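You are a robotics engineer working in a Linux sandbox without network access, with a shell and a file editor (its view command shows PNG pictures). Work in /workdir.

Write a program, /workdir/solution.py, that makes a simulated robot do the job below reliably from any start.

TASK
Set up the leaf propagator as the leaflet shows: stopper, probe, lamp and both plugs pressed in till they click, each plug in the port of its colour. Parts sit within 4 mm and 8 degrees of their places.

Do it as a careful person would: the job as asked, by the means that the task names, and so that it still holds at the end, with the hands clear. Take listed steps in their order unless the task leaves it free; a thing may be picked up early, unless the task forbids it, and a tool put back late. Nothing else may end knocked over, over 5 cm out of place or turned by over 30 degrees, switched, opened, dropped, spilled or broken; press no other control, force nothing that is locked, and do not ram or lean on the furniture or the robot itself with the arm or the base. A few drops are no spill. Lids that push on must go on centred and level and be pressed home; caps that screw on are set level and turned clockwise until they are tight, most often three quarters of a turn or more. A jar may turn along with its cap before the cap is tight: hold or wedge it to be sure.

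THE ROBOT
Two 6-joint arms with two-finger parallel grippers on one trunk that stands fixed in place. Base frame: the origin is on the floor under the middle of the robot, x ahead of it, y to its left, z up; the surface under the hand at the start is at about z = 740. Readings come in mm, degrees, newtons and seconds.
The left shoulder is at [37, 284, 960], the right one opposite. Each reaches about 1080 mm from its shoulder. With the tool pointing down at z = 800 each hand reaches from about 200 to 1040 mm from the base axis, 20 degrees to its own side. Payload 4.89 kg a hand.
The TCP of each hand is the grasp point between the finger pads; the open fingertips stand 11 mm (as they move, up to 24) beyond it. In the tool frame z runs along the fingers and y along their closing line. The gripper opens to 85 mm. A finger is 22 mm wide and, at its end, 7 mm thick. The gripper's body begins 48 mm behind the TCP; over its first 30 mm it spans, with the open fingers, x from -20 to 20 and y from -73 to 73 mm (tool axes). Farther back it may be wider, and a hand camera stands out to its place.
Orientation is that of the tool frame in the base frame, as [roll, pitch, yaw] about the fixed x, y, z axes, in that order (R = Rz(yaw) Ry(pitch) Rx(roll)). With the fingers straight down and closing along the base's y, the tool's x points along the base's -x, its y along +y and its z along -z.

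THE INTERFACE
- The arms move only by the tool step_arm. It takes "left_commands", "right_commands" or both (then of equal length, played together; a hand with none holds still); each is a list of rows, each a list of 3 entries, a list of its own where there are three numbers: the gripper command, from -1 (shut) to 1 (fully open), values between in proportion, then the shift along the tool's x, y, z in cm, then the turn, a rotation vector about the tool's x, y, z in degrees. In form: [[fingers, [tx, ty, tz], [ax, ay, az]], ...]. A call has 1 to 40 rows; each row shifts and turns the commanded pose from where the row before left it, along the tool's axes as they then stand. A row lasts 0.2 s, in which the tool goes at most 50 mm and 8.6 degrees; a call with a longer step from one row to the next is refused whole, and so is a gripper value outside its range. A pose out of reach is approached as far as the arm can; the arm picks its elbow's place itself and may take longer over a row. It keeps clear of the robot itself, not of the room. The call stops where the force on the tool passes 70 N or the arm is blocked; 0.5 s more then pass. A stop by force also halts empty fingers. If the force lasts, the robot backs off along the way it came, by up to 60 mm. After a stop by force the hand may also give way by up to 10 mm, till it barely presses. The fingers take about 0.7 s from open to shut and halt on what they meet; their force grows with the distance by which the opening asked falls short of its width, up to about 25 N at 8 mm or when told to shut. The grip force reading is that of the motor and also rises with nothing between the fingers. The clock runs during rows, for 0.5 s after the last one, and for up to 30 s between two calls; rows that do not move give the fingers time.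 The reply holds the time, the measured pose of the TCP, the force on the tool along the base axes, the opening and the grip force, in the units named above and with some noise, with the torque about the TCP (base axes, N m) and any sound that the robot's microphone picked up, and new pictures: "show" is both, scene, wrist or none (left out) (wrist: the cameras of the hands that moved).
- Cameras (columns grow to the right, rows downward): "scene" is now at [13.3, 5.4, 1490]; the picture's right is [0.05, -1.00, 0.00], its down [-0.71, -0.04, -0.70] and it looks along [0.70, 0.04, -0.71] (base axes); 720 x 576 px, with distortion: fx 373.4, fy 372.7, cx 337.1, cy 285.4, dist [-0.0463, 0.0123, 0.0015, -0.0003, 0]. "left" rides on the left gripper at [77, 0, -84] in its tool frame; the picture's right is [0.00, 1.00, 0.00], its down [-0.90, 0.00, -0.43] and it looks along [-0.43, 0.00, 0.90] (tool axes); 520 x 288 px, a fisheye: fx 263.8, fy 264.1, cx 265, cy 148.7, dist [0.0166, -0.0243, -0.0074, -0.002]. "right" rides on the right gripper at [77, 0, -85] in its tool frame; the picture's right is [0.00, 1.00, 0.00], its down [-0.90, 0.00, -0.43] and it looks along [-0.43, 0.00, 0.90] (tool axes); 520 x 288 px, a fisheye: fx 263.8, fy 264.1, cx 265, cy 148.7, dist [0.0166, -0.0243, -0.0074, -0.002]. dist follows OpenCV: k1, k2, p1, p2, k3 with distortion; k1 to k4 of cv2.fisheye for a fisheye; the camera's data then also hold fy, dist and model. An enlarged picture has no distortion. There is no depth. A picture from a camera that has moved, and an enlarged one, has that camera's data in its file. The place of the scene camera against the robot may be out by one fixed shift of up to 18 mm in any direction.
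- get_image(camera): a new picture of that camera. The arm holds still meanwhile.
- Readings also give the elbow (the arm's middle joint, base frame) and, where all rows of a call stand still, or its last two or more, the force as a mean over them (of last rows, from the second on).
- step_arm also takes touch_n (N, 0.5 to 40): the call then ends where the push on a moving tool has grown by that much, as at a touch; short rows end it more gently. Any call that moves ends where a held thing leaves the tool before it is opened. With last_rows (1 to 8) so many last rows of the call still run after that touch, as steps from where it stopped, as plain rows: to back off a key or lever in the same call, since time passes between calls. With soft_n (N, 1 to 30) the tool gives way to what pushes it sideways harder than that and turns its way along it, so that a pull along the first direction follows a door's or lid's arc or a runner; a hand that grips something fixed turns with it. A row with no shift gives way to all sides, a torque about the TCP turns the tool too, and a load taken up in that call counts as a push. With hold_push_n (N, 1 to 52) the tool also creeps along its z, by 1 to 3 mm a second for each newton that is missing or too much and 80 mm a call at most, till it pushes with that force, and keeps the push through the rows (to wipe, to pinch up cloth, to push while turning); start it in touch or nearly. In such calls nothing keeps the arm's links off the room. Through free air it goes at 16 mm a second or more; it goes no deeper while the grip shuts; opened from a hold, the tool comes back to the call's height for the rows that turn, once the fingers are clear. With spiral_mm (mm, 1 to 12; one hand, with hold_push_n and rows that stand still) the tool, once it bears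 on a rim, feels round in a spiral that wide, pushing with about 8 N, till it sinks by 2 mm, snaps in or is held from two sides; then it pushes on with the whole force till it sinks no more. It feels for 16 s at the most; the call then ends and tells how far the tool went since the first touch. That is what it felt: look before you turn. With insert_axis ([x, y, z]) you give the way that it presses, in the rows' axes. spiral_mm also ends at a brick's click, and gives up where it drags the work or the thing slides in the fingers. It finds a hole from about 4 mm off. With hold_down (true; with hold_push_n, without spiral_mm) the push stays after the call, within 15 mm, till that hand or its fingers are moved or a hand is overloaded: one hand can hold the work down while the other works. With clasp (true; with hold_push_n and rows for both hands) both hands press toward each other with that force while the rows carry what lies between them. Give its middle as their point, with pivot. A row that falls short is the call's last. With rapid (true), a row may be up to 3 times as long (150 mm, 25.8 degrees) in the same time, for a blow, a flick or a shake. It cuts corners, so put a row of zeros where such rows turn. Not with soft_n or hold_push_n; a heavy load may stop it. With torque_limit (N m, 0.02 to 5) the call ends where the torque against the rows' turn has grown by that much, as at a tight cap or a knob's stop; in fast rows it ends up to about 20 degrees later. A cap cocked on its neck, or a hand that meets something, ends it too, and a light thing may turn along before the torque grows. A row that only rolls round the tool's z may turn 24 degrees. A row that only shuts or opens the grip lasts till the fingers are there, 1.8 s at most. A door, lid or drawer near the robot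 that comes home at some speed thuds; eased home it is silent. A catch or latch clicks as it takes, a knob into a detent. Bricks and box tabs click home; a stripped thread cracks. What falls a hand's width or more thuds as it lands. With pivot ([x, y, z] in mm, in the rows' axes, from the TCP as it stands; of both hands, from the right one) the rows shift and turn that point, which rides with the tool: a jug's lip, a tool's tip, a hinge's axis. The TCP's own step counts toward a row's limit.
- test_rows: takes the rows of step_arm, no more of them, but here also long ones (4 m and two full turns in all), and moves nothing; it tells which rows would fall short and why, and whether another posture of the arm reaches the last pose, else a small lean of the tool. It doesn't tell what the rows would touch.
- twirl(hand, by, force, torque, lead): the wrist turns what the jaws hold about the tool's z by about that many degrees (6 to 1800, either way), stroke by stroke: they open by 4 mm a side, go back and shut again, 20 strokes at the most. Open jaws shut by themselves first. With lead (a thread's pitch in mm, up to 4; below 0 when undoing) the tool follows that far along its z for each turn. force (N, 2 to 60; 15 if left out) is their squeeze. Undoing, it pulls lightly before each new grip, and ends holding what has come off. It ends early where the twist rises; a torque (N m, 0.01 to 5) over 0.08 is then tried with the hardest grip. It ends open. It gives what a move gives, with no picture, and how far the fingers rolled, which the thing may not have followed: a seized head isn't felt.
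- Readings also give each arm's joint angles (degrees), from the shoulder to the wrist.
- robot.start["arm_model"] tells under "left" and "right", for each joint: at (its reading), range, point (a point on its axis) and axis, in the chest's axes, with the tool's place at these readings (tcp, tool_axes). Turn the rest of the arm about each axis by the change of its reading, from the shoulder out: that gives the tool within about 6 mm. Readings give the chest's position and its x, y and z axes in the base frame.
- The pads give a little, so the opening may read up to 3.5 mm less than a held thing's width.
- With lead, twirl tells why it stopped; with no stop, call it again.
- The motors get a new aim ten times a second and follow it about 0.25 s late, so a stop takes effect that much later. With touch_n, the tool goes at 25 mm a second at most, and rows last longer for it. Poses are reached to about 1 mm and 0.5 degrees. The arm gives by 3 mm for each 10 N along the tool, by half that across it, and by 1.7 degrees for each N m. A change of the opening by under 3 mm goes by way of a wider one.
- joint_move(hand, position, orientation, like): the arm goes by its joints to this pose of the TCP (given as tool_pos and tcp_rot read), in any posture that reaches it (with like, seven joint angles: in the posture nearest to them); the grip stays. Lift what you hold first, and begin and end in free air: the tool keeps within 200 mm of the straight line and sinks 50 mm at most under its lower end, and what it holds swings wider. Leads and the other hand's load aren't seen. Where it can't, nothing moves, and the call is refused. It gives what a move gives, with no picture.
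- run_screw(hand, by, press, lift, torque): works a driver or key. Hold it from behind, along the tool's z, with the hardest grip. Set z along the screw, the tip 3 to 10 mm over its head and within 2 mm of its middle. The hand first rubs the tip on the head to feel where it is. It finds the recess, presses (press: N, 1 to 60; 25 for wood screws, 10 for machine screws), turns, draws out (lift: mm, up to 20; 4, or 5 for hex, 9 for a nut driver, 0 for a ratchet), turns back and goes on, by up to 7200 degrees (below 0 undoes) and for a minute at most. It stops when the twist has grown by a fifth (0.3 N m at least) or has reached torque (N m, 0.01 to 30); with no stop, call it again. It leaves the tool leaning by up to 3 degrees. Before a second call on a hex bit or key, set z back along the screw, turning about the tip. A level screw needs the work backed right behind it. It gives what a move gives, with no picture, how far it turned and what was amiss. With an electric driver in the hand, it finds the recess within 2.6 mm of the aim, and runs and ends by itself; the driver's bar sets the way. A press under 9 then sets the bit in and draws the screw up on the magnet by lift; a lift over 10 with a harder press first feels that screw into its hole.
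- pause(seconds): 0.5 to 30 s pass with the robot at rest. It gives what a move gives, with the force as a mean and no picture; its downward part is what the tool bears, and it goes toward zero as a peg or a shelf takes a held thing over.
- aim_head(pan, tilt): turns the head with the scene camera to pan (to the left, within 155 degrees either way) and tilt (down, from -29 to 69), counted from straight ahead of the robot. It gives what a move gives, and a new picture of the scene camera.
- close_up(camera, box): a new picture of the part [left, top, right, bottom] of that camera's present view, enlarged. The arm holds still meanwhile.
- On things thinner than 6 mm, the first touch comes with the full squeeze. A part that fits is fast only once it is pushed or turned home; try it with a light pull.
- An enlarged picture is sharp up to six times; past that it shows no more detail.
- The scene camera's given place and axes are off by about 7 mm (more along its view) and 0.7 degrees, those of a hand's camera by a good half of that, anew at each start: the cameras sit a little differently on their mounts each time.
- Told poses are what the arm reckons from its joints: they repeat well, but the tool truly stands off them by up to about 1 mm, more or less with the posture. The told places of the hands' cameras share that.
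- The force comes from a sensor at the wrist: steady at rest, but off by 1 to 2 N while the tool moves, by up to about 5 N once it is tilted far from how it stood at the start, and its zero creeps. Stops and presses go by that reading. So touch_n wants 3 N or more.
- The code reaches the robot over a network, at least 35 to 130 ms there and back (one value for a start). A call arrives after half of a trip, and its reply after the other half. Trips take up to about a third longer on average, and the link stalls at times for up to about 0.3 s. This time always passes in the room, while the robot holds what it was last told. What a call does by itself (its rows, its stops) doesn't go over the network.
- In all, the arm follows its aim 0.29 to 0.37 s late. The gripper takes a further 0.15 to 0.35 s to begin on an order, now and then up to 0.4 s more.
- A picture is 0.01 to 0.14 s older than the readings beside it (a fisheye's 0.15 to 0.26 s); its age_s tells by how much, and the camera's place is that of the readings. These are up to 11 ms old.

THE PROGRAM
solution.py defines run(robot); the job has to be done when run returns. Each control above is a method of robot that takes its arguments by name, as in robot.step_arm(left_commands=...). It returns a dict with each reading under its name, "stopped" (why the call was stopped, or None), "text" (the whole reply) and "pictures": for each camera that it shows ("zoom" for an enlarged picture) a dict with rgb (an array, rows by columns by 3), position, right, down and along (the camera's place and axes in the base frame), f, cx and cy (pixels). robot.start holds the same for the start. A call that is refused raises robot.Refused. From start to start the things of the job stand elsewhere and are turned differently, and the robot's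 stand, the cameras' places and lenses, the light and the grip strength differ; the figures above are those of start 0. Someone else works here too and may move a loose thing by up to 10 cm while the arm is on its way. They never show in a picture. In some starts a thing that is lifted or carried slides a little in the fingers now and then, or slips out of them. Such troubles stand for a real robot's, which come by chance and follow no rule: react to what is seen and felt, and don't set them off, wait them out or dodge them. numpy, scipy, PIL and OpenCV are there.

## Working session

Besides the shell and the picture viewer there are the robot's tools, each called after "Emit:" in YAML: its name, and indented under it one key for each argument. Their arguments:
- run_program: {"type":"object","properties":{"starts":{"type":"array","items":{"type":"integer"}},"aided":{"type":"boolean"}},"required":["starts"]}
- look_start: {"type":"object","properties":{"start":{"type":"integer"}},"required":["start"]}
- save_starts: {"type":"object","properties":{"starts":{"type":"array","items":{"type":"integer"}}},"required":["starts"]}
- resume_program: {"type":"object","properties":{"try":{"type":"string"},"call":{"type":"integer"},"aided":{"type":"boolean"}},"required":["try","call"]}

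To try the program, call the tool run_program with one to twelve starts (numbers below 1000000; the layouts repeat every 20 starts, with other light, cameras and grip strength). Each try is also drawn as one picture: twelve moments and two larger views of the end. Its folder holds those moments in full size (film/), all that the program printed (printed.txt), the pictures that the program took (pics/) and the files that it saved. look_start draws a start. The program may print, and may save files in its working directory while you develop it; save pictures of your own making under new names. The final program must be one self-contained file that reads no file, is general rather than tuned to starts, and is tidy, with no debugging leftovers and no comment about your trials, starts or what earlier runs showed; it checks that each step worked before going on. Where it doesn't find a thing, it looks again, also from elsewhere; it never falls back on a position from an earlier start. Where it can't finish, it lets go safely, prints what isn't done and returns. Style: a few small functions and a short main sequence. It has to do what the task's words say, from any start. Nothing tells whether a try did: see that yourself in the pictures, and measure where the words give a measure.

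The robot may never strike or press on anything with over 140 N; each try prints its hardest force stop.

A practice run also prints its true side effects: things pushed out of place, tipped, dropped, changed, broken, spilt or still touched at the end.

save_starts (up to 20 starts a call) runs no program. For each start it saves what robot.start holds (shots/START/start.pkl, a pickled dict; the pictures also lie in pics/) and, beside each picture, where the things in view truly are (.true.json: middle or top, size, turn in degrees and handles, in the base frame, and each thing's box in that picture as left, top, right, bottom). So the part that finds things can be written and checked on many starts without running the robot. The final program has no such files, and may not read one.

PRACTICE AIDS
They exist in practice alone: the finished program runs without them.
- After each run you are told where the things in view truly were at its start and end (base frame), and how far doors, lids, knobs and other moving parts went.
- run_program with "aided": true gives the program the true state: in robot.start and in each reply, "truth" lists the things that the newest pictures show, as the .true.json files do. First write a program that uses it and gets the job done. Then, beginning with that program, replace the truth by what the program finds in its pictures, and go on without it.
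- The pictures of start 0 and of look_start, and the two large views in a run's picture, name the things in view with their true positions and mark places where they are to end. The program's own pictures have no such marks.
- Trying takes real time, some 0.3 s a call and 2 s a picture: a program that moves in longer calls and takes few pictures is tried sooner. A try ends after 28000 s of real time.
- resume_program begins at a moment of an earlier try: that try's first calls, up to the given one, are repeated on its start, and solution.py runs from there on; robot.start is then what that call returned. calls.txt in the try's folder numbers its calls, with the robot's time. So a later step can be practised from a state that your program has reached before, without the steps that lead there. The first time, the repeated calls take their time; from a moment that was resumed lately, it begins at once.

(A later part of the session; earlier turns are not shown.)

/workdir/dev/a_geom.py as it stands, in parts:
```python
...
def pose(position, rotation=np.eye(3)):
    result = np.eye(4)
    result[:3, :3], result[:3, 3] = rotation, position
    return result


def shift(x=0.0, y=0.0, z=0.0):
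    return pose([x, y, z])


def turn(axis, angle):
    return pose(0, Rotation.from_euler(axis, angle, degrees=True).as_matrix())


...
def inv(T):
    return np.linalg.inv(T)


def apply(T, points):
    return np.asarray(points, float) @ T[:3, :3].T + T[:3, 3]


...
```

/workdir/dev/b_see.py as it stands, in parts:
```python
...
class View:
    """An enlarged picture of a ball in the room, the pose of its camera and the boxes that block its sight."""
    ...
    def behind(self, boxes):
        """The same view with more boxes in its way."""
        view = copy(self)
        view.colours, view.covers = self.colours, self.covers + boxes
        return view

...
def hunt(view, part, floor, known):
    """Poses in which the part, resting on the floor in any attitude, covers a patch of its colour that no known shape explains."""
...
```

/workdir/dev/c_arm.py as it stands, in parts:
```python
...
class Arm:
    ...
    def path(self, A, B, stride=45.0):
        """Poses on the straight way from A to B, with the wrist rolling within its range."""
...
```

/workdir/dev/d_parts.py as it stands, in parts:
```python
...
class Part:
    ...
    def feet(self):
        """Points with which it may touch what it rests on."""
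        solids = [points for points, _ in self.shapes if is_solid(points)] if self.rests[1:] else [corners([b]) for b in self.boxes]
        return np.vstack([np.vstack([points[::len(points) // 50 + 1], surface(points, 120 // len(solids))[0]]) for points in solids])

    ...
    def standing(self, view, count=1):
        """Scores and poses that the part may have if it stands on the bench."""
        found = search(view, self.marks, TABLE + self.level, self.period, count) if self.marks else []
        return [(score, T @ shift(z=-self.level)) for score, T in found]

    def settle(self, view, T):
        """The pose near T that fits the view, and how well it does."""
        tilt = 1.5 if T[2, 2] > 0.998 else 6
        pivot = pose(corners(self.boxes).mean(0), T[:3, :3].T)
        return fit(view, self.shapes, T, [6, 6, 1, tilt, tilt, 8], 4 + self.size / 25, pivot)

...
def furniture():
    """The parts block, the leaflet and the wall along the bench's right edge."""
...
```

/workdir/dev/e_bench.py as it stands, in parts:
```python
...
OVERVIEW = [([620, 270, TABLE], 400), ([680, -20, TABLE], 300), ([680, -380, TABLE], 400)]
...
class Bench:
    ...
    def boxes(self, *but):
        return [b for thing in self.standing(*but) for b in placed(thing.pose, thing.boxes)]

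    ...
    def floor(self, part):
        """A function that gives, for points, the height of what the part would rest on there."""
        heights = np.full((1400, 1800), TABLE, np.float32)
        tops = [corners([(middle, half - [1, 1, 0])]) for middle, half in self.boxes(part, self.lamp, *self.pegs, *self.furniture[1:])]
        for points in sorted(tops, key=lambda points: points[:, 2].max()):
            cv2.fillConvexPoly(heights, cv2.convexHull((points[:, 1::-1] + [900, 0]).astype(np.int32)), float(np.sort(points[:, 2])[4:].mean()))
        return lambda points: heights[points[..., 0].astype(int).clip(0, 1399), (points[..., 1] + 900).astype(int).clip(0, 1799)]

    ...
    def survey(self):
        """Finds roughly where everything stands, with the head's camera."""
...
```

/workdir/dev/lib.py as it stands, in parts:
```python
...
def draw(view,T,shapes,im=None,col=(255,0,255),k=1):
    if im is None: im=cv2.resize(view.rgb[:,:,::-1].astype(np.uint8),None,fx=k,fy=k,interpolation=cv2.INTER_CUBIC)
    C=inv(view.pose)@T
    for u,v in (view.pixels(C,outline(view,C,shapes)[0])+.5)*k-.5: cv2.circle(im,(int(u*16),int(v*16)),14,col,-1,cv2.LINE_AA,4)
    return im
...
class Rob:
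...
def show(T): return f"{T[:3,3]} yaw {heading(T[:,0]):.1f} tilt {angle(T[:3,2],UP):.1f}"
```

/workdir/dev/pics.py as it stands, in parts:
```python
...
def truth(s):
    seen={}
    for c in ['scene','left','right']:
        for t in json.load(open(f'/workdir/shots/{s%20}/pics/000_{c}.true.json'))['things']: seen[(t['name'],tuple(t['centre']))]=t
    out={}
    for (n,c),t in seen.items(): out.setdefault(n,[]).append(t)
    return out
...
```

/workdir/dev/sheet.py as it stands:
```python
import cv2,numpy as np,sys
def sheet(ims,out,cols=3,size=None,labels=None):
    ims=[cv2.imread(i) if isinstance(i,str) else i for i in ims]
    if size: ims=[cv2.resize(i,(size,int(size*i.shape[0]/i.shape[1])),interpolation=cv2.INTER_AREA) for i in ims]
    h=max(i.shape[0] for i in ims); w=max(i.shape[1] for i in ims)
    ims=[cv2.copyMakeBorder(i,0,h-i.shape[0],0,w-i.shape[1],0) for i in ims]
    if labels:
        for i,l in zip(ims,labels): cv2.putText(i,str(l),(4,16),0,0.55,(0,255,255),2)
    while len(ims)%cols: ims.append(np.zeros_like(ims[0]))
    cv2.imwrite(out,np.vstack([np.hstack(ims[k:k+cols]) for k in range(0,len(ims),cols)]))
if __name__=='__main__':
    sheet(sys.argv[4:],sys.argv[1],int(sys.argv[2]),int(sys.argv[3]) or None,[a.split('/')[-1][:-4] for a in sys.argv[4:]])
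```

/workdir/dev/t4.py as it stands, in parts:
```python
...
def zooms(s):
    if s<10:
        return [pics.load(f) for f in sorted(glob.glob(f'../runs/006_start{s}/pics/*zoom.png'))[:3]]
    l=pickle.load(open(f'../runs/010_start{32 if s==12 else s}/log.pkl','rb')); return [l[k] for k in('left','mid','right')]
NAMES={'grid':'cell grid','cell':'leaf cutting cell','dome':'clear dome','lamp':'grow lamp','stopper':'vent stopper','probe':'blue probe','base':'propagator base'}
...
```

```bash
cd /workdir/dev; cat e_bench.py f_job.py debug.py
```

```text
# ---------------------------------------------------------------- the bench: what stands where, and ways through it

OVERVIEW = [([620, 270, TABLE], 400), ([680, -20, TABLE], 300), ([680, -380, TABLE], 400)]
SURE = 0.55


class Bench:
    def __init__(self, robot):
        self.link = Link(robot)
        self.arms = [Arm(self.link, side) for side in ("left", "right")]
        self.base, self.grid, self.dome, self.lamp = base_part(), grid_part(), dome_part(), lamp_part()
        self.cells, self.furniture = [cell_part() for _ in HOLES], furniture()
        self.stopper = Peg("stopper", "red", 18.8, 16, [(9, 0), (9, 11)])
        self.probe = Peg("probe", "blue", 16, 32, [(9, 0), (9, 14), (3.5, 22)], lead=13)
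        self.blue_plug, self.yellow_plug = (Peg(f"{colour} plug", colour, 14, 26, [(5, 0), (5, 13)], lead=12) for colour in ("blue", "yellow"))
        for a, b in ((self.probe, self.blue_plug), (self.lamp, self.yellow_plug)):
            a.tied, b.tied = b, a
        self.pegs = [self.stopper, self.probe, self.blue_plug, self.yellow_plug]
        self.things = [self.base, *self.furniture, self.grid, self.dome, self.lamp, *self.cells, *self.pegs]
        self.done, self.clicked = [], []

    def standing(self, *but):
        """All that is known to stand on the bench."""
        but = (*but, *(arm.load for arm in self.arms))
        return [thing for thing in self.things if thing.pose is not None and thing not in but]

    def boxes(self, *but):
        return [b for thing in self.standing(*but) for b in placed(thing.pose, thing.boxes)]

    def obstacles(self, arm, *but):
        other = next(other for other in self.arms if other is not arm)
        return self.boxes(*but) + [block(4000, 4000, 0, TABLE), *placed(pose(other.rest[:3, 3]), [block(220, 160, -20, 400)])]

    def floor(self, part):
        """A function that gives, for points, the height of what the part would rest on there."""
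        heights = np.full((1400, 1800), TABLE, np.float32)
        tops = [corners([(middle, half - [1, 1, 0])]) for middle, half in self.boxes(part, self.lamp, *self.pegs, *self.furniture[1:])]
        for points in sorted(tops, key=lambda points: points[:, 2].max()):
            cv2.fillConvexPoly(heights, cv2.convexHull((points[:, 1::-1] + [900, 0]).astype(np.int32)), float(np.sort(points[:, 2])[4:].mean()))
        return lambda points: heights[points[..., 0].astype(int).clip(0, 1399), (points[..., 1] + 900).astype(int).clip(0, 1799)]

    def by_nearness(self, point):
        return sorted(self.arms, key=lambda arm: np.linalg.norm(arm.shoulder - point))

    def travel(self, arm, goal):
        """Takes the hand to the goal by the shortest clear way: straight, over things or round them on the near side."""
        for other in self.arms:
            if other is not arm and gap(other.pose, other.rest) > 20:
                self.travel(other, other.rest)
        here, obstacles, load = arm.pose, self.obstacles(arm), arm.load
        if np.abs(here - goal)[:3, :3].max() < 0.02 and gap(here, goal) < 2:
            return
        cloud = skin(gripper(arm.width) + (placed(arm.held, load.boxes) if load else []))
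        rises = (0,) if load is self.probe else (0, 30, 70, 120, 180, 260)
        routes = [[goal]] + [[shift(-back, 0, max(here[2, 3], goal[2, 3]) + rise - T[2, 3]) @ T for T, back in zip((here, goal), backs)] + [goal]
                             for rise in rises for backs in product((0, 100, 200, 300), repeat=2)]
        lengths = [sum(map(gap, [here] + route, route)) / 100 for route in routes]
        least, best = np.inf, None
        for length, route in sorted(zip(lengths, routes), key=lambda item: item[0]):
            if length < least:
                poses = [T for A, B in zip([here] + route, route) for T in arm.path(A, B, 25) if gap(T, here) > 1 or T is goal]
                cost = length + arm.crowding(poses, cloud, obstacles)
                least, best = min((least, best), (cost, route), key=lambda item: item[0])
        if best is None:
            raise Trouble(f"no clear way for the {arm.side} hand")
        arm.reach(*(T for before, T in zip([here] + best, best) if gap(T, before) > 1 or not np.allclose(T, before, atol=0.02) or T is goal),
                  stride=25 if load else 45)

    def viewpoints(self, arm, centre, ranges, but=None, roll=0):
        """Poses of the hand from which its camera sees the centre, the best first."""
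        obstacles, covers, cloud, found = self.obstacles(arm), self.boxes(but, self.dome), skin(gripper(OPEN)), []
        marks = centre + np.array([(20 * a, 20 * b, 0) for a, b in SIDES + ((0, 0),)])
        for yaw, lean, away in product(range(0, 360, 20), (0, 20, -20), ranges):
            T = pose(centre) @ turn("z", yaw) @ DOWN @ turn("y", lean) @ pose(-away * MOUNT[:3, 2] - MOUNT[:3, 3])
            cost = 20 * arm.crowding([T], cloud, obstacles) + abs(arm.roll(T) - roll) / 60 + abs(lean) / 30 + away / 200
            if cost < np.inf:
                found.append((cost + 6 * hidden((T @ MOUNT)[:3, 3], marks, covers).mean(), T))
        return [T for _, T in sorted(found, key=lambda item: item[0])]

    def visit(self, centre, ranges, but=None, roll=0, arms=None):
        """Brings a hand's camera to see the centre and returns that arm."""
        for arm in arms or self.by_nearness(centre):
            for T in self.viewpoints(arm, centre, ranges, but, roll)[:3]:
                with suppress(Trouble):
                    self.travel(arm, T)
                    return arm
        raise Trouble("no hand can get a view")

    def overview(self):
        for arm in self.arms:
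            self.travel(arm, arm.rest)
        return self.link.overview(OVERVIEW)

    def guesses(self, part, view):
        """Lists of poses that the part may have in the view: first standing on the bench, then in any attitude."""
        yield [T for score, T in part.standing(view, 5 if part in self.cells else 1) if score > 0.2]
        if part.paint:
            known = [(apply(thing.pose, points), colour) for thing in self.standing(part) for points, colour in thing.shapes]
            yield hunt(view, part, self.floor(part), known)

    def vacant(self, part, T):
        """Whether nothing else is where the part would be."""
        return distance(apply(T, corners(part.boxes[:1]).mean(0, keepdims=True)), self.boxes(part, *self.furniture[1:]))[0] > 2

    def match(self, part, view, known=()):
        """How well the part fits the view at best, and its pose then."""
        view, best = view.behind(self.boxes(part)), (0, None)
        for bonus, poses in zip((0.1, 0.05, 0), chain([known], self.guesses(part, view))):
            fits = [part.settle(view, T) for T in poses]
            best = max([best] + [(share + bonus, T) for T, share in fits if self.vacant(part, T)], key=lambda item: item[0])
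            if best[0] > 0.8:
                break
        return best

    def recognise(self, part, view, least):
        """Sets the part's pose to the one that fits the view best; tells whether any does."""
        share, T = self.match(part, view, [part.pose])
        if share >= least:
            part.pose = T
            part.orient(view)
        return share >= least

    def check(self, arm, part):
        """Looks at the part from where the hand is, closely and if need be more widely; tells whether it is there."""
        if self.recognise(part, arm.look(part.middle, part.size + 20), SURE):
            return True
        return (self.recognise(part, arm.look(part.middle, part.size + 120), 0.35)
                and self.recognise(part, arm.look(part.middle, part.size + 20), SURE))

    def spot(self, part, views):
        """The likeliest pose of the part in wide views, or None."""
        if part.marks:
            found = [guess for view in views for guess in part.standing(view, 5 if part in self.cells else 1)]
            score, T = max([item for item in found if not part.paint or self.vacant(part, item[1])], key=lambda item: item[0], default=(0, None))
            if score > 0.25 or not part.paint:
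                return T
        share, T = max((self.match(part, view) for view in views), key=lambda item: item[0])
        return T if share > 0.35 else None

    def traces(self, part):
        """Poses at which to look for the part: the last known one, then what wider and wider looks suggest."""
        near = next(thing.middle for thing in (part, self.furniture[0], self.base) if thing.pose is not None) * [1, 1, 0] + (TABLE + 20) * UP
        yield part.pose
        sweep = [self.base.pose[:3, 3] + [x, y, 0] for x, y in product((170, 0, -170), (-440, -220, 0, 220, 440))]
        for k, centre in enumerate([near] + sorted(sweep, key=lambda spot: np.linalg.norm(spot - near))):
            with suppress(Trouble):
                yield self.match(part, self.visit(centre, (340, 420), part, RANDOM.uniform(-90, 90)).look(centre, 190))[1]
            if k == 0:
                yield self.spot(part, self.overview())

    def find(self, part):
        """Finds the part's pose with a hand's camera."""
        if part.pose is not None and any(arm.sees(part.middle) and self.check(arm, part) for arm in self.arms):
            return
        for T in self.traces(part):
            if T is not None:
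                part.pose = T
                with suppress(Trouble):
                    if self.check(self.visit(part.middle, (190 + part.size, 260 + part.size), part), part):
                        return
        part.pose = None
        raise Trouble(f"the {part.name} is nowhere to be seen")

    def spare(self, part):
        """Poses for the part on a free spot of the bench nearby, each with a cost."""
        spots = self.base.pose[:3, 3] + [(x, y, 20) for x in range(-220, 200, 20) for y in range(-420, 420, 20)]
        cost = np.linalg.norm(spots - part.middle, axis=1) / 100 - np.minimum(distance(spots, self.boxes(part)) - part.size, 90) / 15
        if part.tied and part.tied.pose is not None:
            cost += np.maximum(np.linalg.norm(spots - part.tied.middle, axis=1) - 280, 0) / 20
        found = []
        for (k, rest), yaw in product(enumerate(part.rests[part.clicks:3]), range(0, 360, 30)):
            T = turn("z", yaw) @ rest
            points = apply(T, part.feet)
            T = shift(*(spots[cost.argmin()] - points.mean(0))[:2], TABLE - points[:, 2].min()) @ T
            found.append((5 * (T[2, 2] < 0.9) * (2 + T[0, 2]), T))
        return found

    def correct_head(self, true, views=()):
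        """Moves all that the head has seen so that the base comes to its true pose."""
        change = true @ inv(self.base.pose)
        self.link.correction = change @ self.link.correction
        for seen in [*views, *(thing for thing in self.things if thing.pose is not None)]:
            seen.pose = change @ seen.pose

    def survey(self):
        """Finds roughly where everything stands, with the head's camera."""
        for arm in self.arms:
            arm.reach(arm.rest)
        views = self.overview()
        guesses = [(score, T, view) for view in views for score, T in self.base.standing(view)]
        score, T, view = max(guesses, key=lambda item: item[0] * item[2].f)
        if score < 0.5:
            raise Trouble("the base is nowhere to be seen")
        T = self.base.pose = fit(view, self.base.shapes, T, [15, 15, 15, 0.5, 0.5, 5], 10)[0]
        self.correct_head(shift(*T[:2, 3], TABLE) @ turn("z", heading(T[:, 0])), views)
        for thing in self.things[1:]:
            thing.pose = self.spot(thing, views)

    def calibrate(self, arm):
        """Finds how the camera sits on the hand, from its own fingers and from the base as seen from three sides."""
        centre, sights = apply(self.base.pose, DECK * UP), []
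        for roll in (-65, 0, 65):
            view = self.visit(centre, (330,), self.base, roll * arm.sign, [arm]).look(centre, 200)
            sights.append((view.behind(self.boxes(self.base)), arm.pose))
        base = max((self.base.standing(view)[0] for view, _ in sights), key=lambda item: item[0])[1]
        fingers_only = copy(view)
        fingers_only.covers = []
        for reach, extra in ((12, []), (2.5, [(fingers_only, OPEN_PADS, lambda x: inv(arm.mount @ nudge(x[:6])))])):
            x, shares = align([(view, self.base.shapes, lambda x, T=T: inv(T @ arm.mount @ nudge(x[:6])) @ base @ nudge(x[6:]))
                               for view, T in sights] + extra, [5, 5, 5, 0.6, 0.6, 0.6, 10, 10, 0.5, 0.02, 0.02, 3], reach)
            arm.mount, base = arm.mount @ nudge(x[:6]), base @ nudge(x[6:])
        if min(shares) < 0.5:
            raise Trouble(f"the {arm.side} camera does not show the base and the fingers clearly")
        self.correct_head(base)
        arm.cast = tuple(np.mean([view.cast for view, _ in sights], 0))


# ---------------------------------------------------------------- the job

def opening_for(part):
    return min(part.width + 20, OPEN)


def plan(bench, part, goal):
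    """The arm, the part's pose in its hand and the part's turn in its place that leave the most room."""
    wide, narrow = skin(gripper(opening_for(part))), skin(gripper(part.width + 9))
    for arm in bench.by_nearness(part.middle):
        obstacles, covers, plans = bench.obstacles(arm, part), bench.boxes(part), []
        for tips in part.holds():
            held = inv(tips @ shift(z=-tip(part.width)))
            grasp = part.pose @ inv(held)
            hover = grasp @ shift(z=-80)
            cost = arm.crowding([grasp, grasp @ shift(z=-30), hover, shift(z=part.depth + 30) @ grasp], wide, obstacles)
            cost += angle(grasp[:3, 2], -UP) / 20 + 3 * hidden((hover @ MOUNT)[:3, 3], part.middle[None], covers)[0]
            for spin in part.spins() if cost < np.inf else ():
                target = goal @ turn("z", spin)
                T = target @ inv(held)
                twist = Rotation.from_matrix(target[:3, :3] @ part.pose[:3, :3].T).magnitude()
                plans.append((cost + arm.crowding([T, T @ shift(z=-50), shift(z=part.depth + 30) @ T], narrow, obstacles) + twist / 2
                              + (abs(arm.roll(grasp)) + abs(arm.roll(T)) + 2 * abs(arm.roll(T) - arm.roll(grasp))) / 300
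                              + angle(T[:3, 2], -UP) / 20, held, spin))
        cost, held, spin = min(plans, key=lambda item: item[0], default=(np.inf, None, None))
        if cost < np.inf:
            return arm, held, spin
    raise Trouble(f"no way to take the {part.name}")


def pick(bench, part, goal):
    """Takes the part and lifts it; returns the arm and the turn that the part is to have in its place."""
    for _ in range(4):
        arm, held, spin = plan(bench, part, goal)
        before = part.pose
        bench.travel(arm, part.pose @ inv(held) @ shift(z=-80))
        arm.grip(max(opening_for(part), 60))
        if not bench.check(arm, part):
            raise Trouble(f"the {part.name} is gone")
        part.pose = nearest_turn(part, before)
        if np.abs(corners(placed(part.pose, part.boxes)) - corners(placed(before, part.boxes))).max() < 8:
            break
    else:
        raise Trouble(f"the {part.name} does not keep still")
    grasp = part.pose @ inv(held)
    arm.opening = opening_for(part)
    arm.reach(grasp @ shift(z=-60))
    arm.grip(arm.opening)
    arm.reach(grasp, stride=10, touch_n=6)
    arm.grip(0)
    if not part.width - 5 < arm.width < part.width + 2.5:
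        raise Trouble(f"the fingers did not close on the {part.name}")
    arm.load, arm.held = part, held
    arm.reach(shift(z=part.depth + 30) @ arm.pose, stride=8)
    return arm, spin


def nearest_turn(part, before):
    """The part's pose, with its like sides swapped so that it is nearest to what it was."""
    turns = [part.pose @ turn("z", spin) for spin in (range(360) if isinstance(part, Peg) and not part.lead else range(0, 360, part.period[1]))]
    return max(turns, key=lambda T: T[:3, 0] @ before[:3, 0])


def take_aim(bench, arm, holder, seat):
    """Looks at how the part sits in the fingers, and at the thing that it is to go into."""
    part = arm.load
    mouth, middle = apply(holder.pose @ seat, part.depth * UP * (not part.clicks)), apply(arm.pose @ arm.held @ inv(part.pose), part.middle)
    view = arm.look((mouth + middle) / 2, part.size + 35)
    T, share = fit(view, part.shapes, arm.pose @ arm.held, [2, 0.5, 2, 0.5, 3, 0.5], 4, inv(arm.held) @ shift(z=tip(part.width) - 10))
    if share < 0.4:
        raise Trouble(f"the {part.name} is not in the fingers as it should be")
    arm.held = inv(arm.pose) @ T
    view = view.behind(bench.boxes(holder) + placed(arm.pose @ arm.held, part.boxes))
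    T, share = fit(view, holder.shapes, holder.pose, [1.5, 1.5, 0.3, 0.1, 0.1, 0.5], 2.5)
    if share > 0.4:
        holder.pose = T


def place(bench, arm, holder, seat):
    """Puts the held part into its seat on the holder and lets go."""
    part = arm.load

    def over(height):
        return shift(z=height) @ holder.pose @ seat @ inv(arm.held)

    bench.travel(arm, over(part.depth + 30))
    arm.reach(over(part.depth + 15))
    take_aim(bench, arm, holder, seat)
    arm.reach(over(part.depth + 5), stride=10)
    bench.link.sounds.clear()
    arm.go(over(-3), stride=2, touch_n=4)
    if part.clicks and not bench.link.sounds or arm.pose[2, 3] > over(2)[2, 3]:
        arm.step([STILL] * 5, hold_push_n=25 if part.clicks else 8, spiral_mm=4, insert_axis=(-arm.pose[2, :3]).tolist())
    if any("snap" in line or "click" in line for line in bench.link.sounds):
        bench.clicked.append(part)
    let_go(arm)


def let_go(arm):
    """Opens the fingers a little and draws the hand back."""
    if arm.load:
        arm.load.pose = arm.pose @ arm.held
    arm.load = None
    arm.grip(min(arm.width + 12, OPEN))
    arm.go(arm.pose @ shift(z=-50), stride=10)
    arm.grip(OPEN)


def in_place(bench, part, goal):
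    tilt, twist = angle(part.pose[:3, 2], UP), min(angle((goal @ turn("z", spin))[:3, 0], part.pose[:3, 0]) for spin in part.spins())
    return gap(part.pose, goal) < 3 and tilt < 4 and (twist < 4 or isinstance(part, Peg)) and (part in bench.clicked or not part.clicks)


def install(bench, part, holder, seat):
    """Puts a part in its place, and tries again until it is seen to be there."""
    for _ in range(3):
        try:
            if part not in bench.clicked: bench.find(part)
            if part in bench.clicked or in_place(bench, part, holder.pose @ seat):
                bench.done.append(part)
                return
            arm, spin = pick(bench, part, holder.pose @ seat)
            place(bench, arm, holder, seat @ turn("z", spin))
        except Trouble as trouble:
            print(f"{part.name}: {trouble}")
            for arm in bench.arms:
                if gap(arm.pose, arm.rest) > 20:
                    let_go(arm)
    raise Trouble(f"the {part.name} could not be put in its place")


def steps(bench):
    """Each part, the thing that it goes on and its seat there, in the leaflet's order."""
    return [(bench.grid, bench.base, shift(*WELL, FLOOR)),
            *((cell, bench.grid, shift(*hole)) for cell, hole in zip(bench.cells, HOLES)),
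            (bench.dome, bench.base, shift(*WELL, LEDGE)),
            (bench.stopper, bench.dome, shift(-40, 0, VENT)),
            (bench.probe, bench.dome, shift(40, 0, VENT)),
            (bench.lamp, bench.base, shift(*SOCKET, DECK)),
            (bench.blue_plug, bench.base, shift(*BLUE_PORT, DECK)),
            (bench.yellow_plug, bench.base, shift(*YELLOW_PORT, DECK))]


def get_ready(bench):
    """Surveys the bench, calibrates both hands' cameras and looks closely at what stands about the parts block."""
    bench.survey()
    for arm in bench.arms:
        bench.calibrate(arm)
    for part in [bench.lamp, *bench.pegs]:
        with suppress(Trouble):
            bench.find(part)


def run(robot):
    bench = Bench(robot)
    try:
        get_ready(bench)
        for step in steps(bench):
            install(bench, *step)
        for arm in bench.arms:
            bench.travel(arm, arm.rest)
    except Trouble as trouble:
        print(f"Stopped: {trouble}")
    print("Not done:", ", ".join(part.name for part, *_ in steps(bench) if part not in bench.done) or "nothing")


# ================= dev only
import time as _t, pickle as _p, sys as _s, traceback as _tb
np.set_printoptions(precision=1,suppress=True,linewidth=200)
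_N={'grid':'cell grid','cell':'leaf cutting cell','dome':'clear dome','lamp':'grow lamp','stopper':'vent stopper','probe':'blue probe','base':'propagator base'}
_S=dict(n=0,t0=_t.time(),k=0,bench=None,truth=[],view=None)
def _log(*a): print(f"[{_S['n']} {_t.time()-_S['t0']:.0f}s]",*a,flush=True)
_call=Link.call
def call(self,name,**k):
    r=_call(self,name,**k); _S['n']+=1
    if name=='close_up' and r.get('truth'): _S['truth']=r['truth']['things'] if isinstance(r['truth'],dict) else r['truth']
    if name=='step_arm':
        side='left' if 'left_commands' in k else 'right'; opt={a:(np.round(b,2) if a=='insert_axis' else b) for a,b in k.items() if 'commands' not in a}
        extra=[l for l in r['text'].split('\n') if 'joints allow' not in l and not l.startswith(('left_','right_','time_s','chest','head pan','truth'))]
        if True:
            _log(side,len(k[side+'_commands']),opt or '',np.array(r[side+'_tool_pos']),'F',np.array(r[side+'_contact_force']),'w',r[side+'_grip_width'],'|',' '.join(extra)[:330])
    return r
Link.call=call
def _pic(tag,view,items):
    im=view.rgb[:,:,::-1].astype(np.uint8).copy()
    for T,shapes,v in items:
        C=inv(view.pose)@T
        for u,w in view.pixels(C,outline(v,C,shapes)[0]): cv2.circle(im,(int(u*16),int(w*16)),14,(255,0,255),-1,cv2.LINE_AA,4)
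    cv2.putText(im,f"{_S['n']} {tag}",(4,16),0,.55,(0,255,255),2); cv2.imwrite(f"d{_S['n']:03d}.jpg",im)
def _dump(view,**k):
    _p.dump(dict(rgb=view.rgb.astype(np.uint8),f=view.f,cx=view.middle[0],cy=view.middle[1],pose=view.pose,centre=view.centre,radius=view.radius,covers=view.covers,truth=_S['truth'],
      poses=[t.pose for t in _S['bench'].things],arms=[(a.pose,a.mount,a.width,a.held,a.load and _S['bench'].things.index(a.load)) for a in _S['bench'].arms],**k),open(f"v{_S['n']:03d}.pkl",'wb'))
def _err(part,T):
    ts=[t for t in _S['truth'] if t['name']==_N.get(part.name,part.name)]
    if not ts or T is None: return ''
    m=apply(T@inv(part.pose),part.middle); t=min(ts,key=lambda t:np.linalg.norm(m-t['centre']))
    return f"true {t['centre']} yaw {t.get('yaw')} tilt {t.get('tilt')} err {m-t['centre']}"
def _show(T): return f"{T[:3,3]} yaw {heading(T[:,0]):.1f} tilt {angle(T[:3,2],UP):.1f}"
_rec=Bench.recognise
def recognise(self,part,view,*a,**k):
    _dump(view,part=self.things.index(part)); ok=_rec(self,part,view,*a,**k); v=view.behind(self.boxes(part))
    share=align([(v,part.shapes,lambda x:inv(v.pose)@part.pose)],[1],.6)[1][0] if part.pose is not None else 0
    _log('see',part.name,ok,f'{share:.2f}',_show(part.pose),_err(part,part.pose)); _pic(f'{part.name} {ok} {share:.2f}',view,[(part.pose,part.shapes,v)]); return ok
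Bench.recognise=recognise
_look=Arm.look
def look(self,*a): _S['view']=_look(self,*a); return _S['view']
Arm.look=look
_aim=take_aim
def take_aim(bench,arm,holder,seat):
    h,P=arm.held,holder.pose; part=arm.load
    try: _aim(bench,arm,holder,seat)
    finally:
        v=_S['view']; _dump(v,part=bench.things.index(part),held0=h,holder=bench.things.index(holder),holder0=P); d=arm.held@inv(h); T=arm.pose@arm.held
        share=align([(v,part.shapes,lambda x:inv(v.pose)@T)],[1],.6)[1][0]
        _log('aim',part.name,f'{share:.2f}','held moved',arm.held[:3,3]-h[:3,3],Rotation.from_matrix(d[:3,:3]).as_rotvec(degrees=True),'holder moved',holder.pose[:3,3]-P[:3,3],_err(part,T),'| holder',_err(holder,holder.pose))
        _pic('aim '+part.name,v,[(T,part.shapes,v),(holder.pose,holder.shapes,v.behind(bench.boxes(holder)+placed(T,part.boxes)))])
_plan=plan
def plan(bench,part,goal):
    r=_plan(bench,part,goal); arm,held=r[:2]; g=part.pose@inv(held)
    _log('plan',part.name,arm.side,f'roll {arm.roll(g):.0f} lean {angle(g[:3,2],-UP):.0f}',r[2:]); return r
_cal=Bench.calibrate
def calibrate(self,arm): _cal(self,arm); _log('calibrated',arm.side,(inv(MOUNT)@arm.mount)[:3,3],_show(self.base.pose),_err(self.base,self.base.pose))
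Bench.calibrate=calibrate
_init=Bench.__init__
def __init__(self,robot): _init(self,robot); _S['bench']=self
Bench.__init__=__init__
_inst=install
def install(bench,part,holder,seat):
    st=bench.link.robot.start
    _p.dump(dict(n=_S['n'],poses=[t.pose for t in bench.things],mounts=[a.mount for a in bench.arms],corr=bench.link.correction,done=[bench.things.index(t) for t in bench.done],clicked=[bench.things.index(t) for t in bench.clicked],
      start={k:({c:{a:(np.shape(b) if a=='rgb' else b) for a,b in p.items()} for c,p in v.items()} if k=='pictures' else v) for k,v in st.items() if k!='truth'},state={k:v for k,v in bench.link.state.items() if k not in('truth','pictures')}),open(f"s{_S['n']:03d}_{part.name.replace(' ','')}.pkl",'wb'))
    _log('=== install',part.name); return _inst(bench,part,holder,seat)
_run=run
def run(robot):
    _S.update(n=0,t0=_t.time())
    try: _run(robot)
    except Exception: _tb.print_exc(file=_s.stdout)
    _log('end')
```

```bash
cd /workdir/dev; cat t4.py lib.py pics.py rep.py; ls ../runs ../shots | head -80
```

```text
from lib import *
import time
def zooms(s):
    if s<10:
        return [pics.load(f) for f in sorted(glob.glob(f'../runs/006_start{s}/pics/*zoom.png'))[:3]]
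    l=pickle.load(open(f'../runs/010_start{32 if s==12 else s}/log.pkl','rb')); return [l[k] for k in('left','mid','right')]
NAMES={'grid':'cell grid','cell':'leaf cutting cell','dome':'clear dome','lamp':'grow lamp','stopper':'vent stopper','probe':'blue probe','base':'propagator base'}
def surveyed(s):
    b=Bench(Rob(s)); ds=zooms(s); tr=pics.truth(s)
    vs=[View(d,pose(d['position'],np.array([d[k] for k in('right','down','along')]).T),*ball) for d,ball in zip(ds,OVERVIEW)]
    b.overview=lambda:vs
    for a in b.arms: a.reach=lambda T:None
    t=time.time(); b.survey(); t=time.time()-t
    c=tr['propagator base'][0]['centre'] if 'propagator base' in tr else [749,-15]
    out=f'{s} {t:.0f}s'
    b.correct_head(shift(c[0],c[1],740)@turn('z',-90),vs)
    for p in b.things[1:]:
        if p.pose is None: out+=f' {p.name}:NONE'; continue
        ts=tr.get(NAMES.get(p.name,p.name))
        if ts:
            e=min(np.linalg.norm(p.middle-t['centre']) for t in ts); out+=f' {p.name} {e:.0f}'
            if p.clicks: out+=f'/{angle(p.pose[:3,2],UP):.0f}'
    print(out,flush=True); pickle.dump([t.pose for t in b.things],open(f'/tmp/lay{s}.pkl','wb'))
    im=None
    for p in [b.lamp,*b.pegs,b.furniture[0]]:
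        if p.pose is not None: im=draw(vs[2],p.pose,p.shapes,im)
    cv2.imwrite(f'/tmp/lay{s}.png',im)
if __name__=='__main__':
  for s in map(int,sys.argv[1:]): surveyed(s)
import os,sys,pickle,glob,json
for _f in sorted(glob.glob('/workdir/dev/[a-z]_*.py')): exec(compile(open(_f).read(),_f,'exec'))
from sheet import sheet
from scipy.optimize import least_squares
import pics
np.set_printoptions(precision=2,suppress=True,linewidth=200)
def draw(view,T,shapes,im=None,col=(255,0,255),k=1):
    if im is None: im=cv2.resize(view.rgb[:,:,::-1].astype(np.uint8),None,fx=k,fy=k,interpolation=cv2.INTER_CUBIC)
    C=inv(view.pose)@T
    for u,v in (view.pixels(C,outline(view,C,shapes)[0])+.5)*k-.5: cv2.circle(im,(int(u*16),int(v*16)),14,col,-1,cv2.LINE_AA,4)
    return im
def six(T): return np.r_[T[:3,3],Rotation.from_matrix(T[:3,:3]).as_rotvec(degrees=True)]
MOUNT0=shift(77,0,-84.5)@turn('y',-25.5)@turn('z',90)
def measure(make,p0,prior={},reaches=(4,3,2,1.2,.8),out='/tmp/a.png',cols=3,show=None):
    """make(q) -> list of (view, pose in camera, shapes)"""
    names=list(p0); p=np.array([p0[k] for k in names],float); pi=p.copy(); w=np.array([1/prior.get(k,10) for k in names])
    Q=lambda p:type('Q',(),dict(zip(names,p)))
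    def sd(v,C,c,uv):
        px=v.pixels(C,c); h=px[cv2.convexHull(px.astype('f4'),returnPoints=False)[:,0]]; e=unit(np.roll(h,-1,0)-h)[:,::-1]*[1,-1]
        return ((uv[:,None]-h)*e).sum(2).max(1)
    for reach in reaches:
        ms=[]
        for v,C,shapes in make(Q(p)):
            pts,n,uv,ok,sc=edges(v,C,shapes,reach); px=v.pixels(C,pts)
            own=np.argmin([abs(sd(v,C,c,px)) for c,_ in shapes],0) if len(px) else np.zeros(0)
            ms.append([uv[ok&(own==k)] for k in range(len(shapes))])
        f=lambda p:np.concatenate([sd(v,C,c,uv) for (v,C,shapes),m in zip(make(Q(p)),ms) for (c,_),uv in zip(shapes,m)]+[(p-pi)*w])
        r=least_squares(f,p,loss='cauchy',f_scale=max(reach/2,.6),max_nfev=15); p=r.x
    print({k:round(float(a),2) for k,a in zip(names,p)},'med',round(np.median(abs(r.fun)),2))
    ims=[draw(v,v.pose@C,shapes) for v,C,shapes in make(Q(p))]
    sheet([ims[i] for i in show] if show else ims,out,cols)
    return Q(p)
def padshapes(w=85.2):
    return [(np.array([[a*(10.75-i),s*(w/2+b),z] for a in(-1,1) for b in(0,7) for i,z in((2.8,10.2),(0,7.4),(0,-27))]),'any') for s in(-1,1)]
def calib(ds,t):
    vs=[View(d,covers=placed(d['tool'],gripper(85)[:-1])) for d in ds]; ps=[View(d) for d in ds]
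    for v,d in zip(vs,ds): v.told=v.pose=d['tool']@MOUNT0
    B0=shift(t[0],t[1],740)@turn('z',-90)
    M=MOUNT0; B=B0
    for reach,pp in((12,[]),(2.5,ps)):
        x,sh=align([(v,BASE_SHAPES,lambda x,d=d:inv(d['tool']@M@nudge(x[:6]))@B@nudge(x[6:])) for v,d in zip(vs,ds)]+[(p,padshapes(),lambda x:inv(M@nudge(x[:6]))) for p in pp],[5,5,5,.6,.6,.6,5,5,.3,.02,.02,1],reach)
        M=M@nudge(x[:6]); B=B@nudge(x[6:])
    return M,six(inv(B0)@B),sh
def hand(d,M):
    v=View(d,covers=placed(d['tool'],gripper(d.get('width') or 85)[:-1])); v.pose=d['tool']@M; return v
class Rob:
    def __init__(s,k=0): s.start=pickle.load(open(f'/workdir/shots/{k}/start.pkl','rb'))
def load(run,n):
    f=glob.glob(f'/workdir/runs/{run}*/v{n:03d}.pkl')[0]; d=pickle.load(open(f,'rb'))
    v=View(d,d['pose'],d['centre'],d['radius'],d['covers']); b=Bench(Rob())
    for t,T in zip(b.things,d['poses']): t.pose=T
    for a,(T,m,w,h,k) in zip(b.arms,d['arms']):
        a.mount,a.held,a.load=m,h,(b.things[k] if k else None)
        b.link.state={**b.link.state,a.side+'_tool_pos':T[:3,3],a.side+'_tcp_rot':Rotation.from_matrix(T[:3,:3]).as_euler('xyz',degrees=True),a.side+'_grip_width':w}
    return v,b,b.things[d['part']],d
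def show(T): return f"{T[:3,3]} yaw {heading(T[:,0]):.1f} tilt {angle(T[:3,2],UP):.1f}"
import json,glob,cv2,numpy as np
def load(path):
    d=json.load(open(path[:-4]+'.json')); d={k:(np.array(v) if isinstance(v,list) else v) for k,v in d.items()}
    d['rgb']=cv2.imread(path)[:,:,::-1].copy(); return d
def truth(s):
    seen={}
    for c in ['scene','left','right']:
        for t in json.load(open(f'/workdir/shots/{s%20}/pics/000_{c}.true.json'))['things']: seen[(t['name'],tuple(t['centre']))]=t
    out={}
    for (n,c),t in seen.items(): out.setdefault(n,[]).append(t)
    return out
def plan(z,h,x0,x1,y0,y1,mm=1.):
    X,Y=np.meshgrid(np.arange(x1,x0,-mm),np.arange(y1,y0,-mm),indexing='ij')
    q=np.stack([X,Y,X*0+h],-1)-z['position']; d=q@z['along']; a,b=q@z['right']/d,q@z['down']/d
    if z.get('model')=='radial':
        r=a*a+b*b; k=1+z['dist'][0]*r+z['dist'][1]*r*r; a,b=a*k,b*k
    return cv2.remap(z['rgb'],(a*z['f']+z['cx']).astype('f4'),(b*z['f']+z['cy']).astype('f4'),cv2.INTER_LINEAR)
def rep(f,*pairs):
    s=open('/workdir/dev/'+f).read()
    for a,b in zip(pairs[::2],pairs[1::2]):
        assert s.count(a)==1,(f,s.count(a),a)
        s=s.replace(a,b)
    open('/workdir/dev/'+f,'w').write(s)
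def between(f,a,b,new):
    s=open('/workdir/dev/'+f).read()
    i=s.index(a); j=s.index(b,i+1) if b else len(s)
    open('/workdir/dev/'+f,'w').write(s[:i]+new+s[j:])
../runs:
002_start1
003_start8
005_start8
006_start0
006_start1
006_start2
006_start3
006_start4
006_start5
006_start6
006_start7
006_start8
006_start9
007_start12
008_start12
009_start12
010_start10
010_start11
010_start13
010_start14
010_start15
010_start16
010_start17
010_start18
010_start19
010_start32
010_start6
011_start13
012_start13
013_start13
014_start4
014_start7
015_start4
016_start4

../shots:
0
1
10
11
12
13
14
15
16
17
18
19
2
20
21
23
28
3
32
35
36
4
5
6
7
8
9
```

View /workdir/start0/pics/000_scene.png

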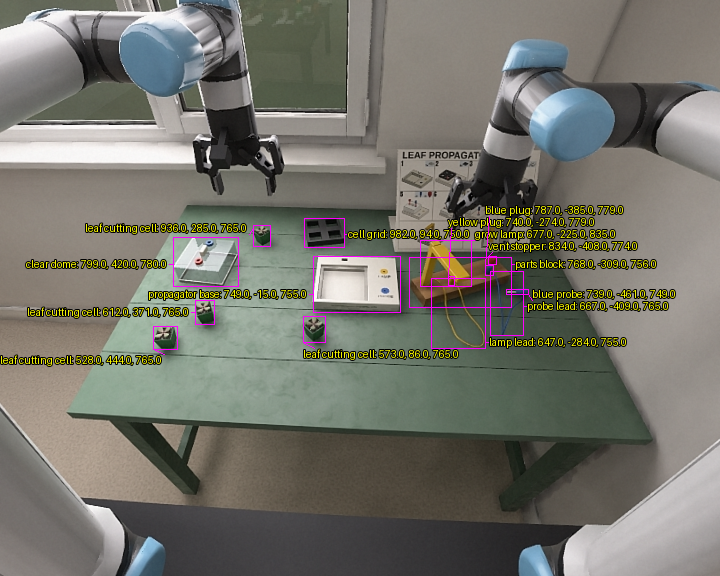

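```bash
cd /workdir/dev; export OMP_NUM_THREADS=1; cat > /tmp/a.py <<'E'
import sys; sys.path.insert(0,'/workdir/dev')
from lib import *
for s in range(20):
    tr=pics.truth(s)
    if 'parts block' not in tr: print(s,'no block'); continue
    b=tr['parts block'][0]; B=shift(*b['centre'])@turn('z',b['yaw'])
    o=f"{s} {b['centre']} {b['yaw']} |"
    for n in ['grow lamp','yellow plug','blue plug','vent stopper','blue probe']:
        if n in tr: o+=f" {n[:8]} {apply(inv(B),tr[n][0]['centre']).round().astype(int).tolist()} t{tr[n][0].get('tilt')}"
    print(o)
E
python /tmp/a.py; cat > /tmp/b.py <<'E'
import sys; sys.path.insert(0,'/workdir/dev')
from t4 import *
s=int(sys.argv[1])
b=Bench(Rob(s)); ds=zooms(s); tr=pics.truth(s)
vs=[View(d,pose(d['position'],np.array([d[k] for k in('right','down','along')]).T),*ball) for d,ball in zip(ds,OVERVIEW)]
b.overview=lambda:vs
for a in b.arms: a.reach=lambda T:None
b.things=b.things[:7]
b.survey()
for p in b.pegs:
  for v in vs[1:]:
    v=v.behind(b.boxes(p))
    known = [(apply(thing.pose, points), colour) for thing in b.standing(p) for points, colour in thing.shapes]
    for T in hunt(v,p,b.floor(p),known):
        T2,sh=p.settle(v,T); print(p.name,show(T),'->',show(T2),round(sh,2))
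    print()
  print(tr[NAMES.get(p.name,p.name)][0]['centre'])
cv2.imwrite('/tmp/a.png',vs[2].rgb[:,:,::-1].astype('u1'))
E
python /tmp/b.py 0
```

```text
0 [768.0, -309.0, 756.0] -67.0 | grow lam [-113, -51, 79] t2 yellow p [-43, -12, 23] t0 blue plu [77, -12, 23] t0 vent sto [117, 22, 18] t0 blue pro [129, -86, -7] t76
1 [700.0, -366.0, 756.0] -76.0 | grow lam [-112, -51, 79] t2 yellow p [-42, -12, 23] t0 blue plu [78, -12, 23] t0 vent sto [118, 22, 18] t0 blue pro [190, -14, -8] t90
2 [649.0, -326.0, 756.0] -87.0 | grow lam [-112, -52, 79] t2 yellow p [-43, -13, 23] t0 blue plu [77, -12, 23] t0 vent sto [117, 22, 18] t0 blue pro [-217, 33, -7] t76
3 [760.0, -372.0, 756.0] -90.0 | grow lam [-112, -51, 79] t2 yellow p [-42, -12, 23] t0 blue plu [-250, 72, -9] t90 vent sto [118, 22, 18] t0 blue pro [-251, 16, -8] t90
4 [710.0, -246.0, 756.0] -86.0 | grow lam [-112, -51, 79] t2 yellow p [-43, -12, 23] t0 blue plu [77, -11, 23] t0 vent sto [117, 23, 18] t0 blue pro [-141, -144, -8] t78
5 [733.0, -354.0, 756.0] -104.0 | grow lam [-113, -51, 79] t2 yellow p [-42, -12, 23] t0 blue plu [77, -13, 23] t0 vent sto [117, 21, 18] t0 blue pro [-293, 37, -7] t76
6 [740.0, -371.0, 756.0] -86.0 | grow lam [-112, -52, 79] t2 yellow p [-42, -13, 23] t0 blue plu [77, -11, 23] t0 vent sto [118, 23, 18] t0 blue pro [171, 37, -8] t78
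7 [700.0, -286.0, 756.0] -93.0 | grow lam [-112, -51, 79] t2 yellow p [-42, -12, 23] t0 blue plu [78, -13, 23] t0 vent sto [118, 20, 18] t0 blue pro [-263, 66, -8] t78
8 [717.0, -411.0, 756.0] -82.0 | grow lam [-113, -50, 79] t2 yellow p [-43, -11, 23] t0 blue plu [77, -12, 23] t0 vent sto [117, 22, 18] t0 blue pro [-151, -42, -8] t90
9 [672.0, -297.0, 756.0] -92.0 | grow lam [-112, -51, 79] t2 yellow p [-43, -11, 23] t0 blue plu [77, -12, 23] t0 vent sto [117, 21, 18] t0 blue pro [-163, -174, -7] t75
10 [664.0, -272.0, 756.0] -96.0 | grow lam [-112, -52, 79] t2 yellow p [-42, -12, 23] t0 blue plu [78, -12, 23] t0 vent sto [118, 22, 18] t0 blue pro [216, 39, -8] t81
11 [745.0, -298.0, 756.0] -84.0 | grow lam [-113, -51, 79] t2 yellow p [-42, -12, 23] t0 blue plu [77, -12, 23] t0 vent sto [117, 22, 18] t0 blue pro [-2, -80, -8] t90
12 no block
13 [713.0, -263.0, 756.0] -94.0 | grow lam [-113, -51, 79] t2 yellow p [-42, -12, 23] t0 blue plu [78, -13, 23] t0 vent sto [118, 21, 18] t0 blue pro [115, -76, -8] t78
14 [757.0, -236.0, 756.0] -96.0 | grow lam [-112, -50, 79] t2 yellow p [-42, -11, 23] t0 blue plu [78, -12, 23] t0 vent sto [117, 21, 18] t0 blue pro [210, 37, -8] t78
15 [659.0, -331.0, 756.0] -95.0 | grow lam [-112, -51, 79] t2 yellow p [-42, -12, 23] t0 blue plu [77, -11, 23] t0 vent sto [118, 22, 18] t0 blue pro [-55, 46, 19] t3
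16 no block
17 [729.0, -270.0, 756.0] -99.0 | grow lam [-112, -52, 79] t2 yellow p [-42, -12, 23] t0 blue plu [78, -12, 23] t0 vent sto [118, 23, 18] t0 blue pro [-18, -92, -7] t75
18 [713.0, -354.0, 756.0] -87.0 | grow lam [-112, -51, 79] t2 yellow p [-43, -12, 23] t0 blue plu [78, -11, 23] t0 vent sto [117, 23, 18] t0 blue pro [-36, 59, -7] t75
19 [717.0, -309.0, 756.0] -79.0 | grow lam [-112, -52, 79] t2 yellow p [-42, -12, 23] t0 blue plu [78, -12, 23] t0 vent sto [117, 22, 18] t0 blue pro [188, 7, -8] t90

stopper [ 843.53 -400.24  788.45] yaw 45.3 tilt 176.5 -> [ 843.03 -399.97  788.42] yaw 45.7 tilt 176.2 0.7
stopper [ 835.28 -397.38  781.38] yaw 85.8 tilt 89.3 -> [ 835.08 -397.39  781.41] yaw 52.4 tilt 90.7 0.75
stopper [ 848.68 -402.82  781.63] yaw 173.0 tilt 90.9 -> [ 849.37 -403.16  781.69] yaw 161.2 tilt 92.4 0.65

[834.0, -408.0, 774.0]

probe [ 743.04 -453.49  753.61] yaw -21.4 tilt 101.2 -> [ 742.41 -452.17  753.46] yaw -13.8 tilt 98.5 0.52
probe [ 742.95 -480.57  758.09] yaw 126.9 tilt 110.3 -> [ 743.39 -482.63  758.16] yaw 127.2 tilt 110.6 0.44
probe [ 753.36 -482.88  747.6 ] yaw 10.5 tilt 81.3 -> [ 753.05 -483.61  747.57] yaw 6.4 tilt 80.1 0.46
probe [ 749.32 -452.08  747.6 ] yaw 155.5 tilt 83.5 -> [ 749.16 -450.5   747.54] yaw 153.1 tilt 82.8 0.88
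probe [ 785.42 -372.14  803.07] yaw 134.5 tilt 150.6 -> [ 782.4  -371.77  802.94] yaw 135.2 tilt 149.9 0.7
probe [ 785.2  -371.58  788.15] yaw -62.9 tilt 106.4 -> [ 787.4  -372.16  788.25] yaw -62.1 tilt 107.4 0.65
probe [ 794.48 -376.65  804.18] yaw -89.7 tilt 178.4 -> [ 793.71 -374.72  804.08] yaw -89.7 tilt 171.8 0.48
probe [ 820.13 -384.43  779.95] yaw 26.6 tilt 87.8 -> [ 815.09 -382.87  779.39] yaw -7.5 tilt 79.3 0.55

[739.0, -461.0, 749.0]

blue plug [ 743.23 -478.14  756.25] yaw 94.6 tilt 114.1 -> [ 743.88 -477.68  756.24] yaw 95.3 tilt 113.4 0.31
blue plug [ 751.22 -482.67  747.72] yaw 99.8 tilt 91.7 -> [ 751.03 -482.4   747.79] yaw 92.3 tilt 92.3 0.36
blue plug [ 750.2  -456.02  746.58] yaw 24.0 tilt 83.3 -> [ 751.55 -458.19  746.53] yaw 33.4 tilt 81.0 0.46
blue plug [ 796.51 -377.68  772.21] yaw 43.6 tilt 2.0 -> [ 796.99 -377.67  772.24] yaw 44.0 tilt 1.6 0.8
blue plug [ 795.56 -377.81  798.36] yaw 51.1 tilt 175.5 -> [ 792.14 -375.56  798.17] yaw 51.1 tilt 169.5 0.76
blue plug [ 792.17 -375.81  778.98] yaw -121.8 tilt 89.6 -> [ 790.45 -374.52  778.4 ] yaw 173.8 tilt 79.9 0.74
blue plug [ 615.4  -377.99  766.46] yaw 67.3 tilt 161.8 -> [ 611.44 -377.19  766.27] yaw 67.2 tilt 157.7 0.33
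blue plug [ 605.28 -377.66  752.84] yaw -172.2 tilt 24.8 -> [ 603.43 -373.93  752.72] yaw -174.5 tilt 22.5 0.35
blue plug [ 630.72 -388.39  751.77] yaw -109.0 tilt 101.5 -> [ 637.03 -389.52  752.04] yaw -114.9 tilt 103.4 0.26
blue plug [ 600.37 -372.31  750.16] yaw 31.0 tilt 50.7 -> [ 599.72 -371.98  750.16] yaw 35.3 tilt 51.0 0.22
blue plug [ 625.09 -384.32  759.67] yaw -141.4 tilt 124.4 -> [ 628.58 -385.52  759.72] yaw -139.9 tilt 123.5 0.52

[787.0, -385.0, 779.0]
yellow plug [ 745.89 -266.15  772.89] yaw 65.4 tilt 8.6 -> [ 747.28 -266.12  772.91] yaw 64.5 tilt 7.1 0.3
yellow plug [ 754.41 -266.38  797.75] yaw 85.6 tilt 153.0 -> [ 753.97 -268.53  797.8 ] yaw 82.1 tilt 154.6 0.4
yellow plug [ 748.7  -265.74  798.2 ] yaw -107.3 tilt 177.7 -> [ 748.29 -266.62  798.2 ] yaw -107.4 tilt 179.7 0.4

yellow plug [ 744.1  -265.58  773.35] yaw 52.8 tilt 13.2 -> [ 740.54 -264.41  773.22] yaw 52.2 tilt 12.3 0.45
yellow plug [ 756.52 -266.19  796.47] yaw 77.0 tilt 144.8 -> [ 755.43 -268.83  796.51] yaw 70.5 tilt 146.6 0.35
yellow plug [ 750.92 -265.89  798.53] yaw -128.2 tilt 171.8 -> [ 750.15 -267.28  798.52] yaw -128.5 tilt 172.6 0.4

[740.0, -274.0, 779.0]
```

```bash
cd /workdir/dev; export OMP_NUM_THREADS=1; cat > /tmp/b.py <<'E'
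import sys; sys.path.insert(0,'/workdir/dev')
from t4 import *
s=int(sys.argv[1])
b=Bench(Rob(s)); ds=zooms(s); tr=pics.truth(s)
vs=[View(d,pose(d['position'],np.array([d[k] for k in('right','down','along')]).T),*ball) for d,ball in zip(ds,OVERVIEW)]
b.overview=lambda:vs
for a in b.arms: a.reach=lambda T:None
b.things=b.things[:7]
b.survey()
print(show(b.furniture[0].pose),show(b.base.pose))
im=draw(vs[2],b.furniture[0].pose,b.furniture[0].shapes,k=2); im=draw(vs[2],b.lamp.pose,b.lamp.shapes,im,k=2)
p=b.stopper; fl=b.floor(p); print(fl(np.array([[843,-400,0],[835,-397,0]])), p.feet[:,2].min(), p.feet.shape)
cv2.imwrite('/tmp/a.png',im)
E
python /tmp/b.py 0
```

```text
[ 778.23 -303.53  740.  ] yaw -66.0 tilt 0.0 [756.86  -7.38 740.  ] yaw -89.7 tilt 0.0
[772. 772.] -11.0 (216, 3)
```

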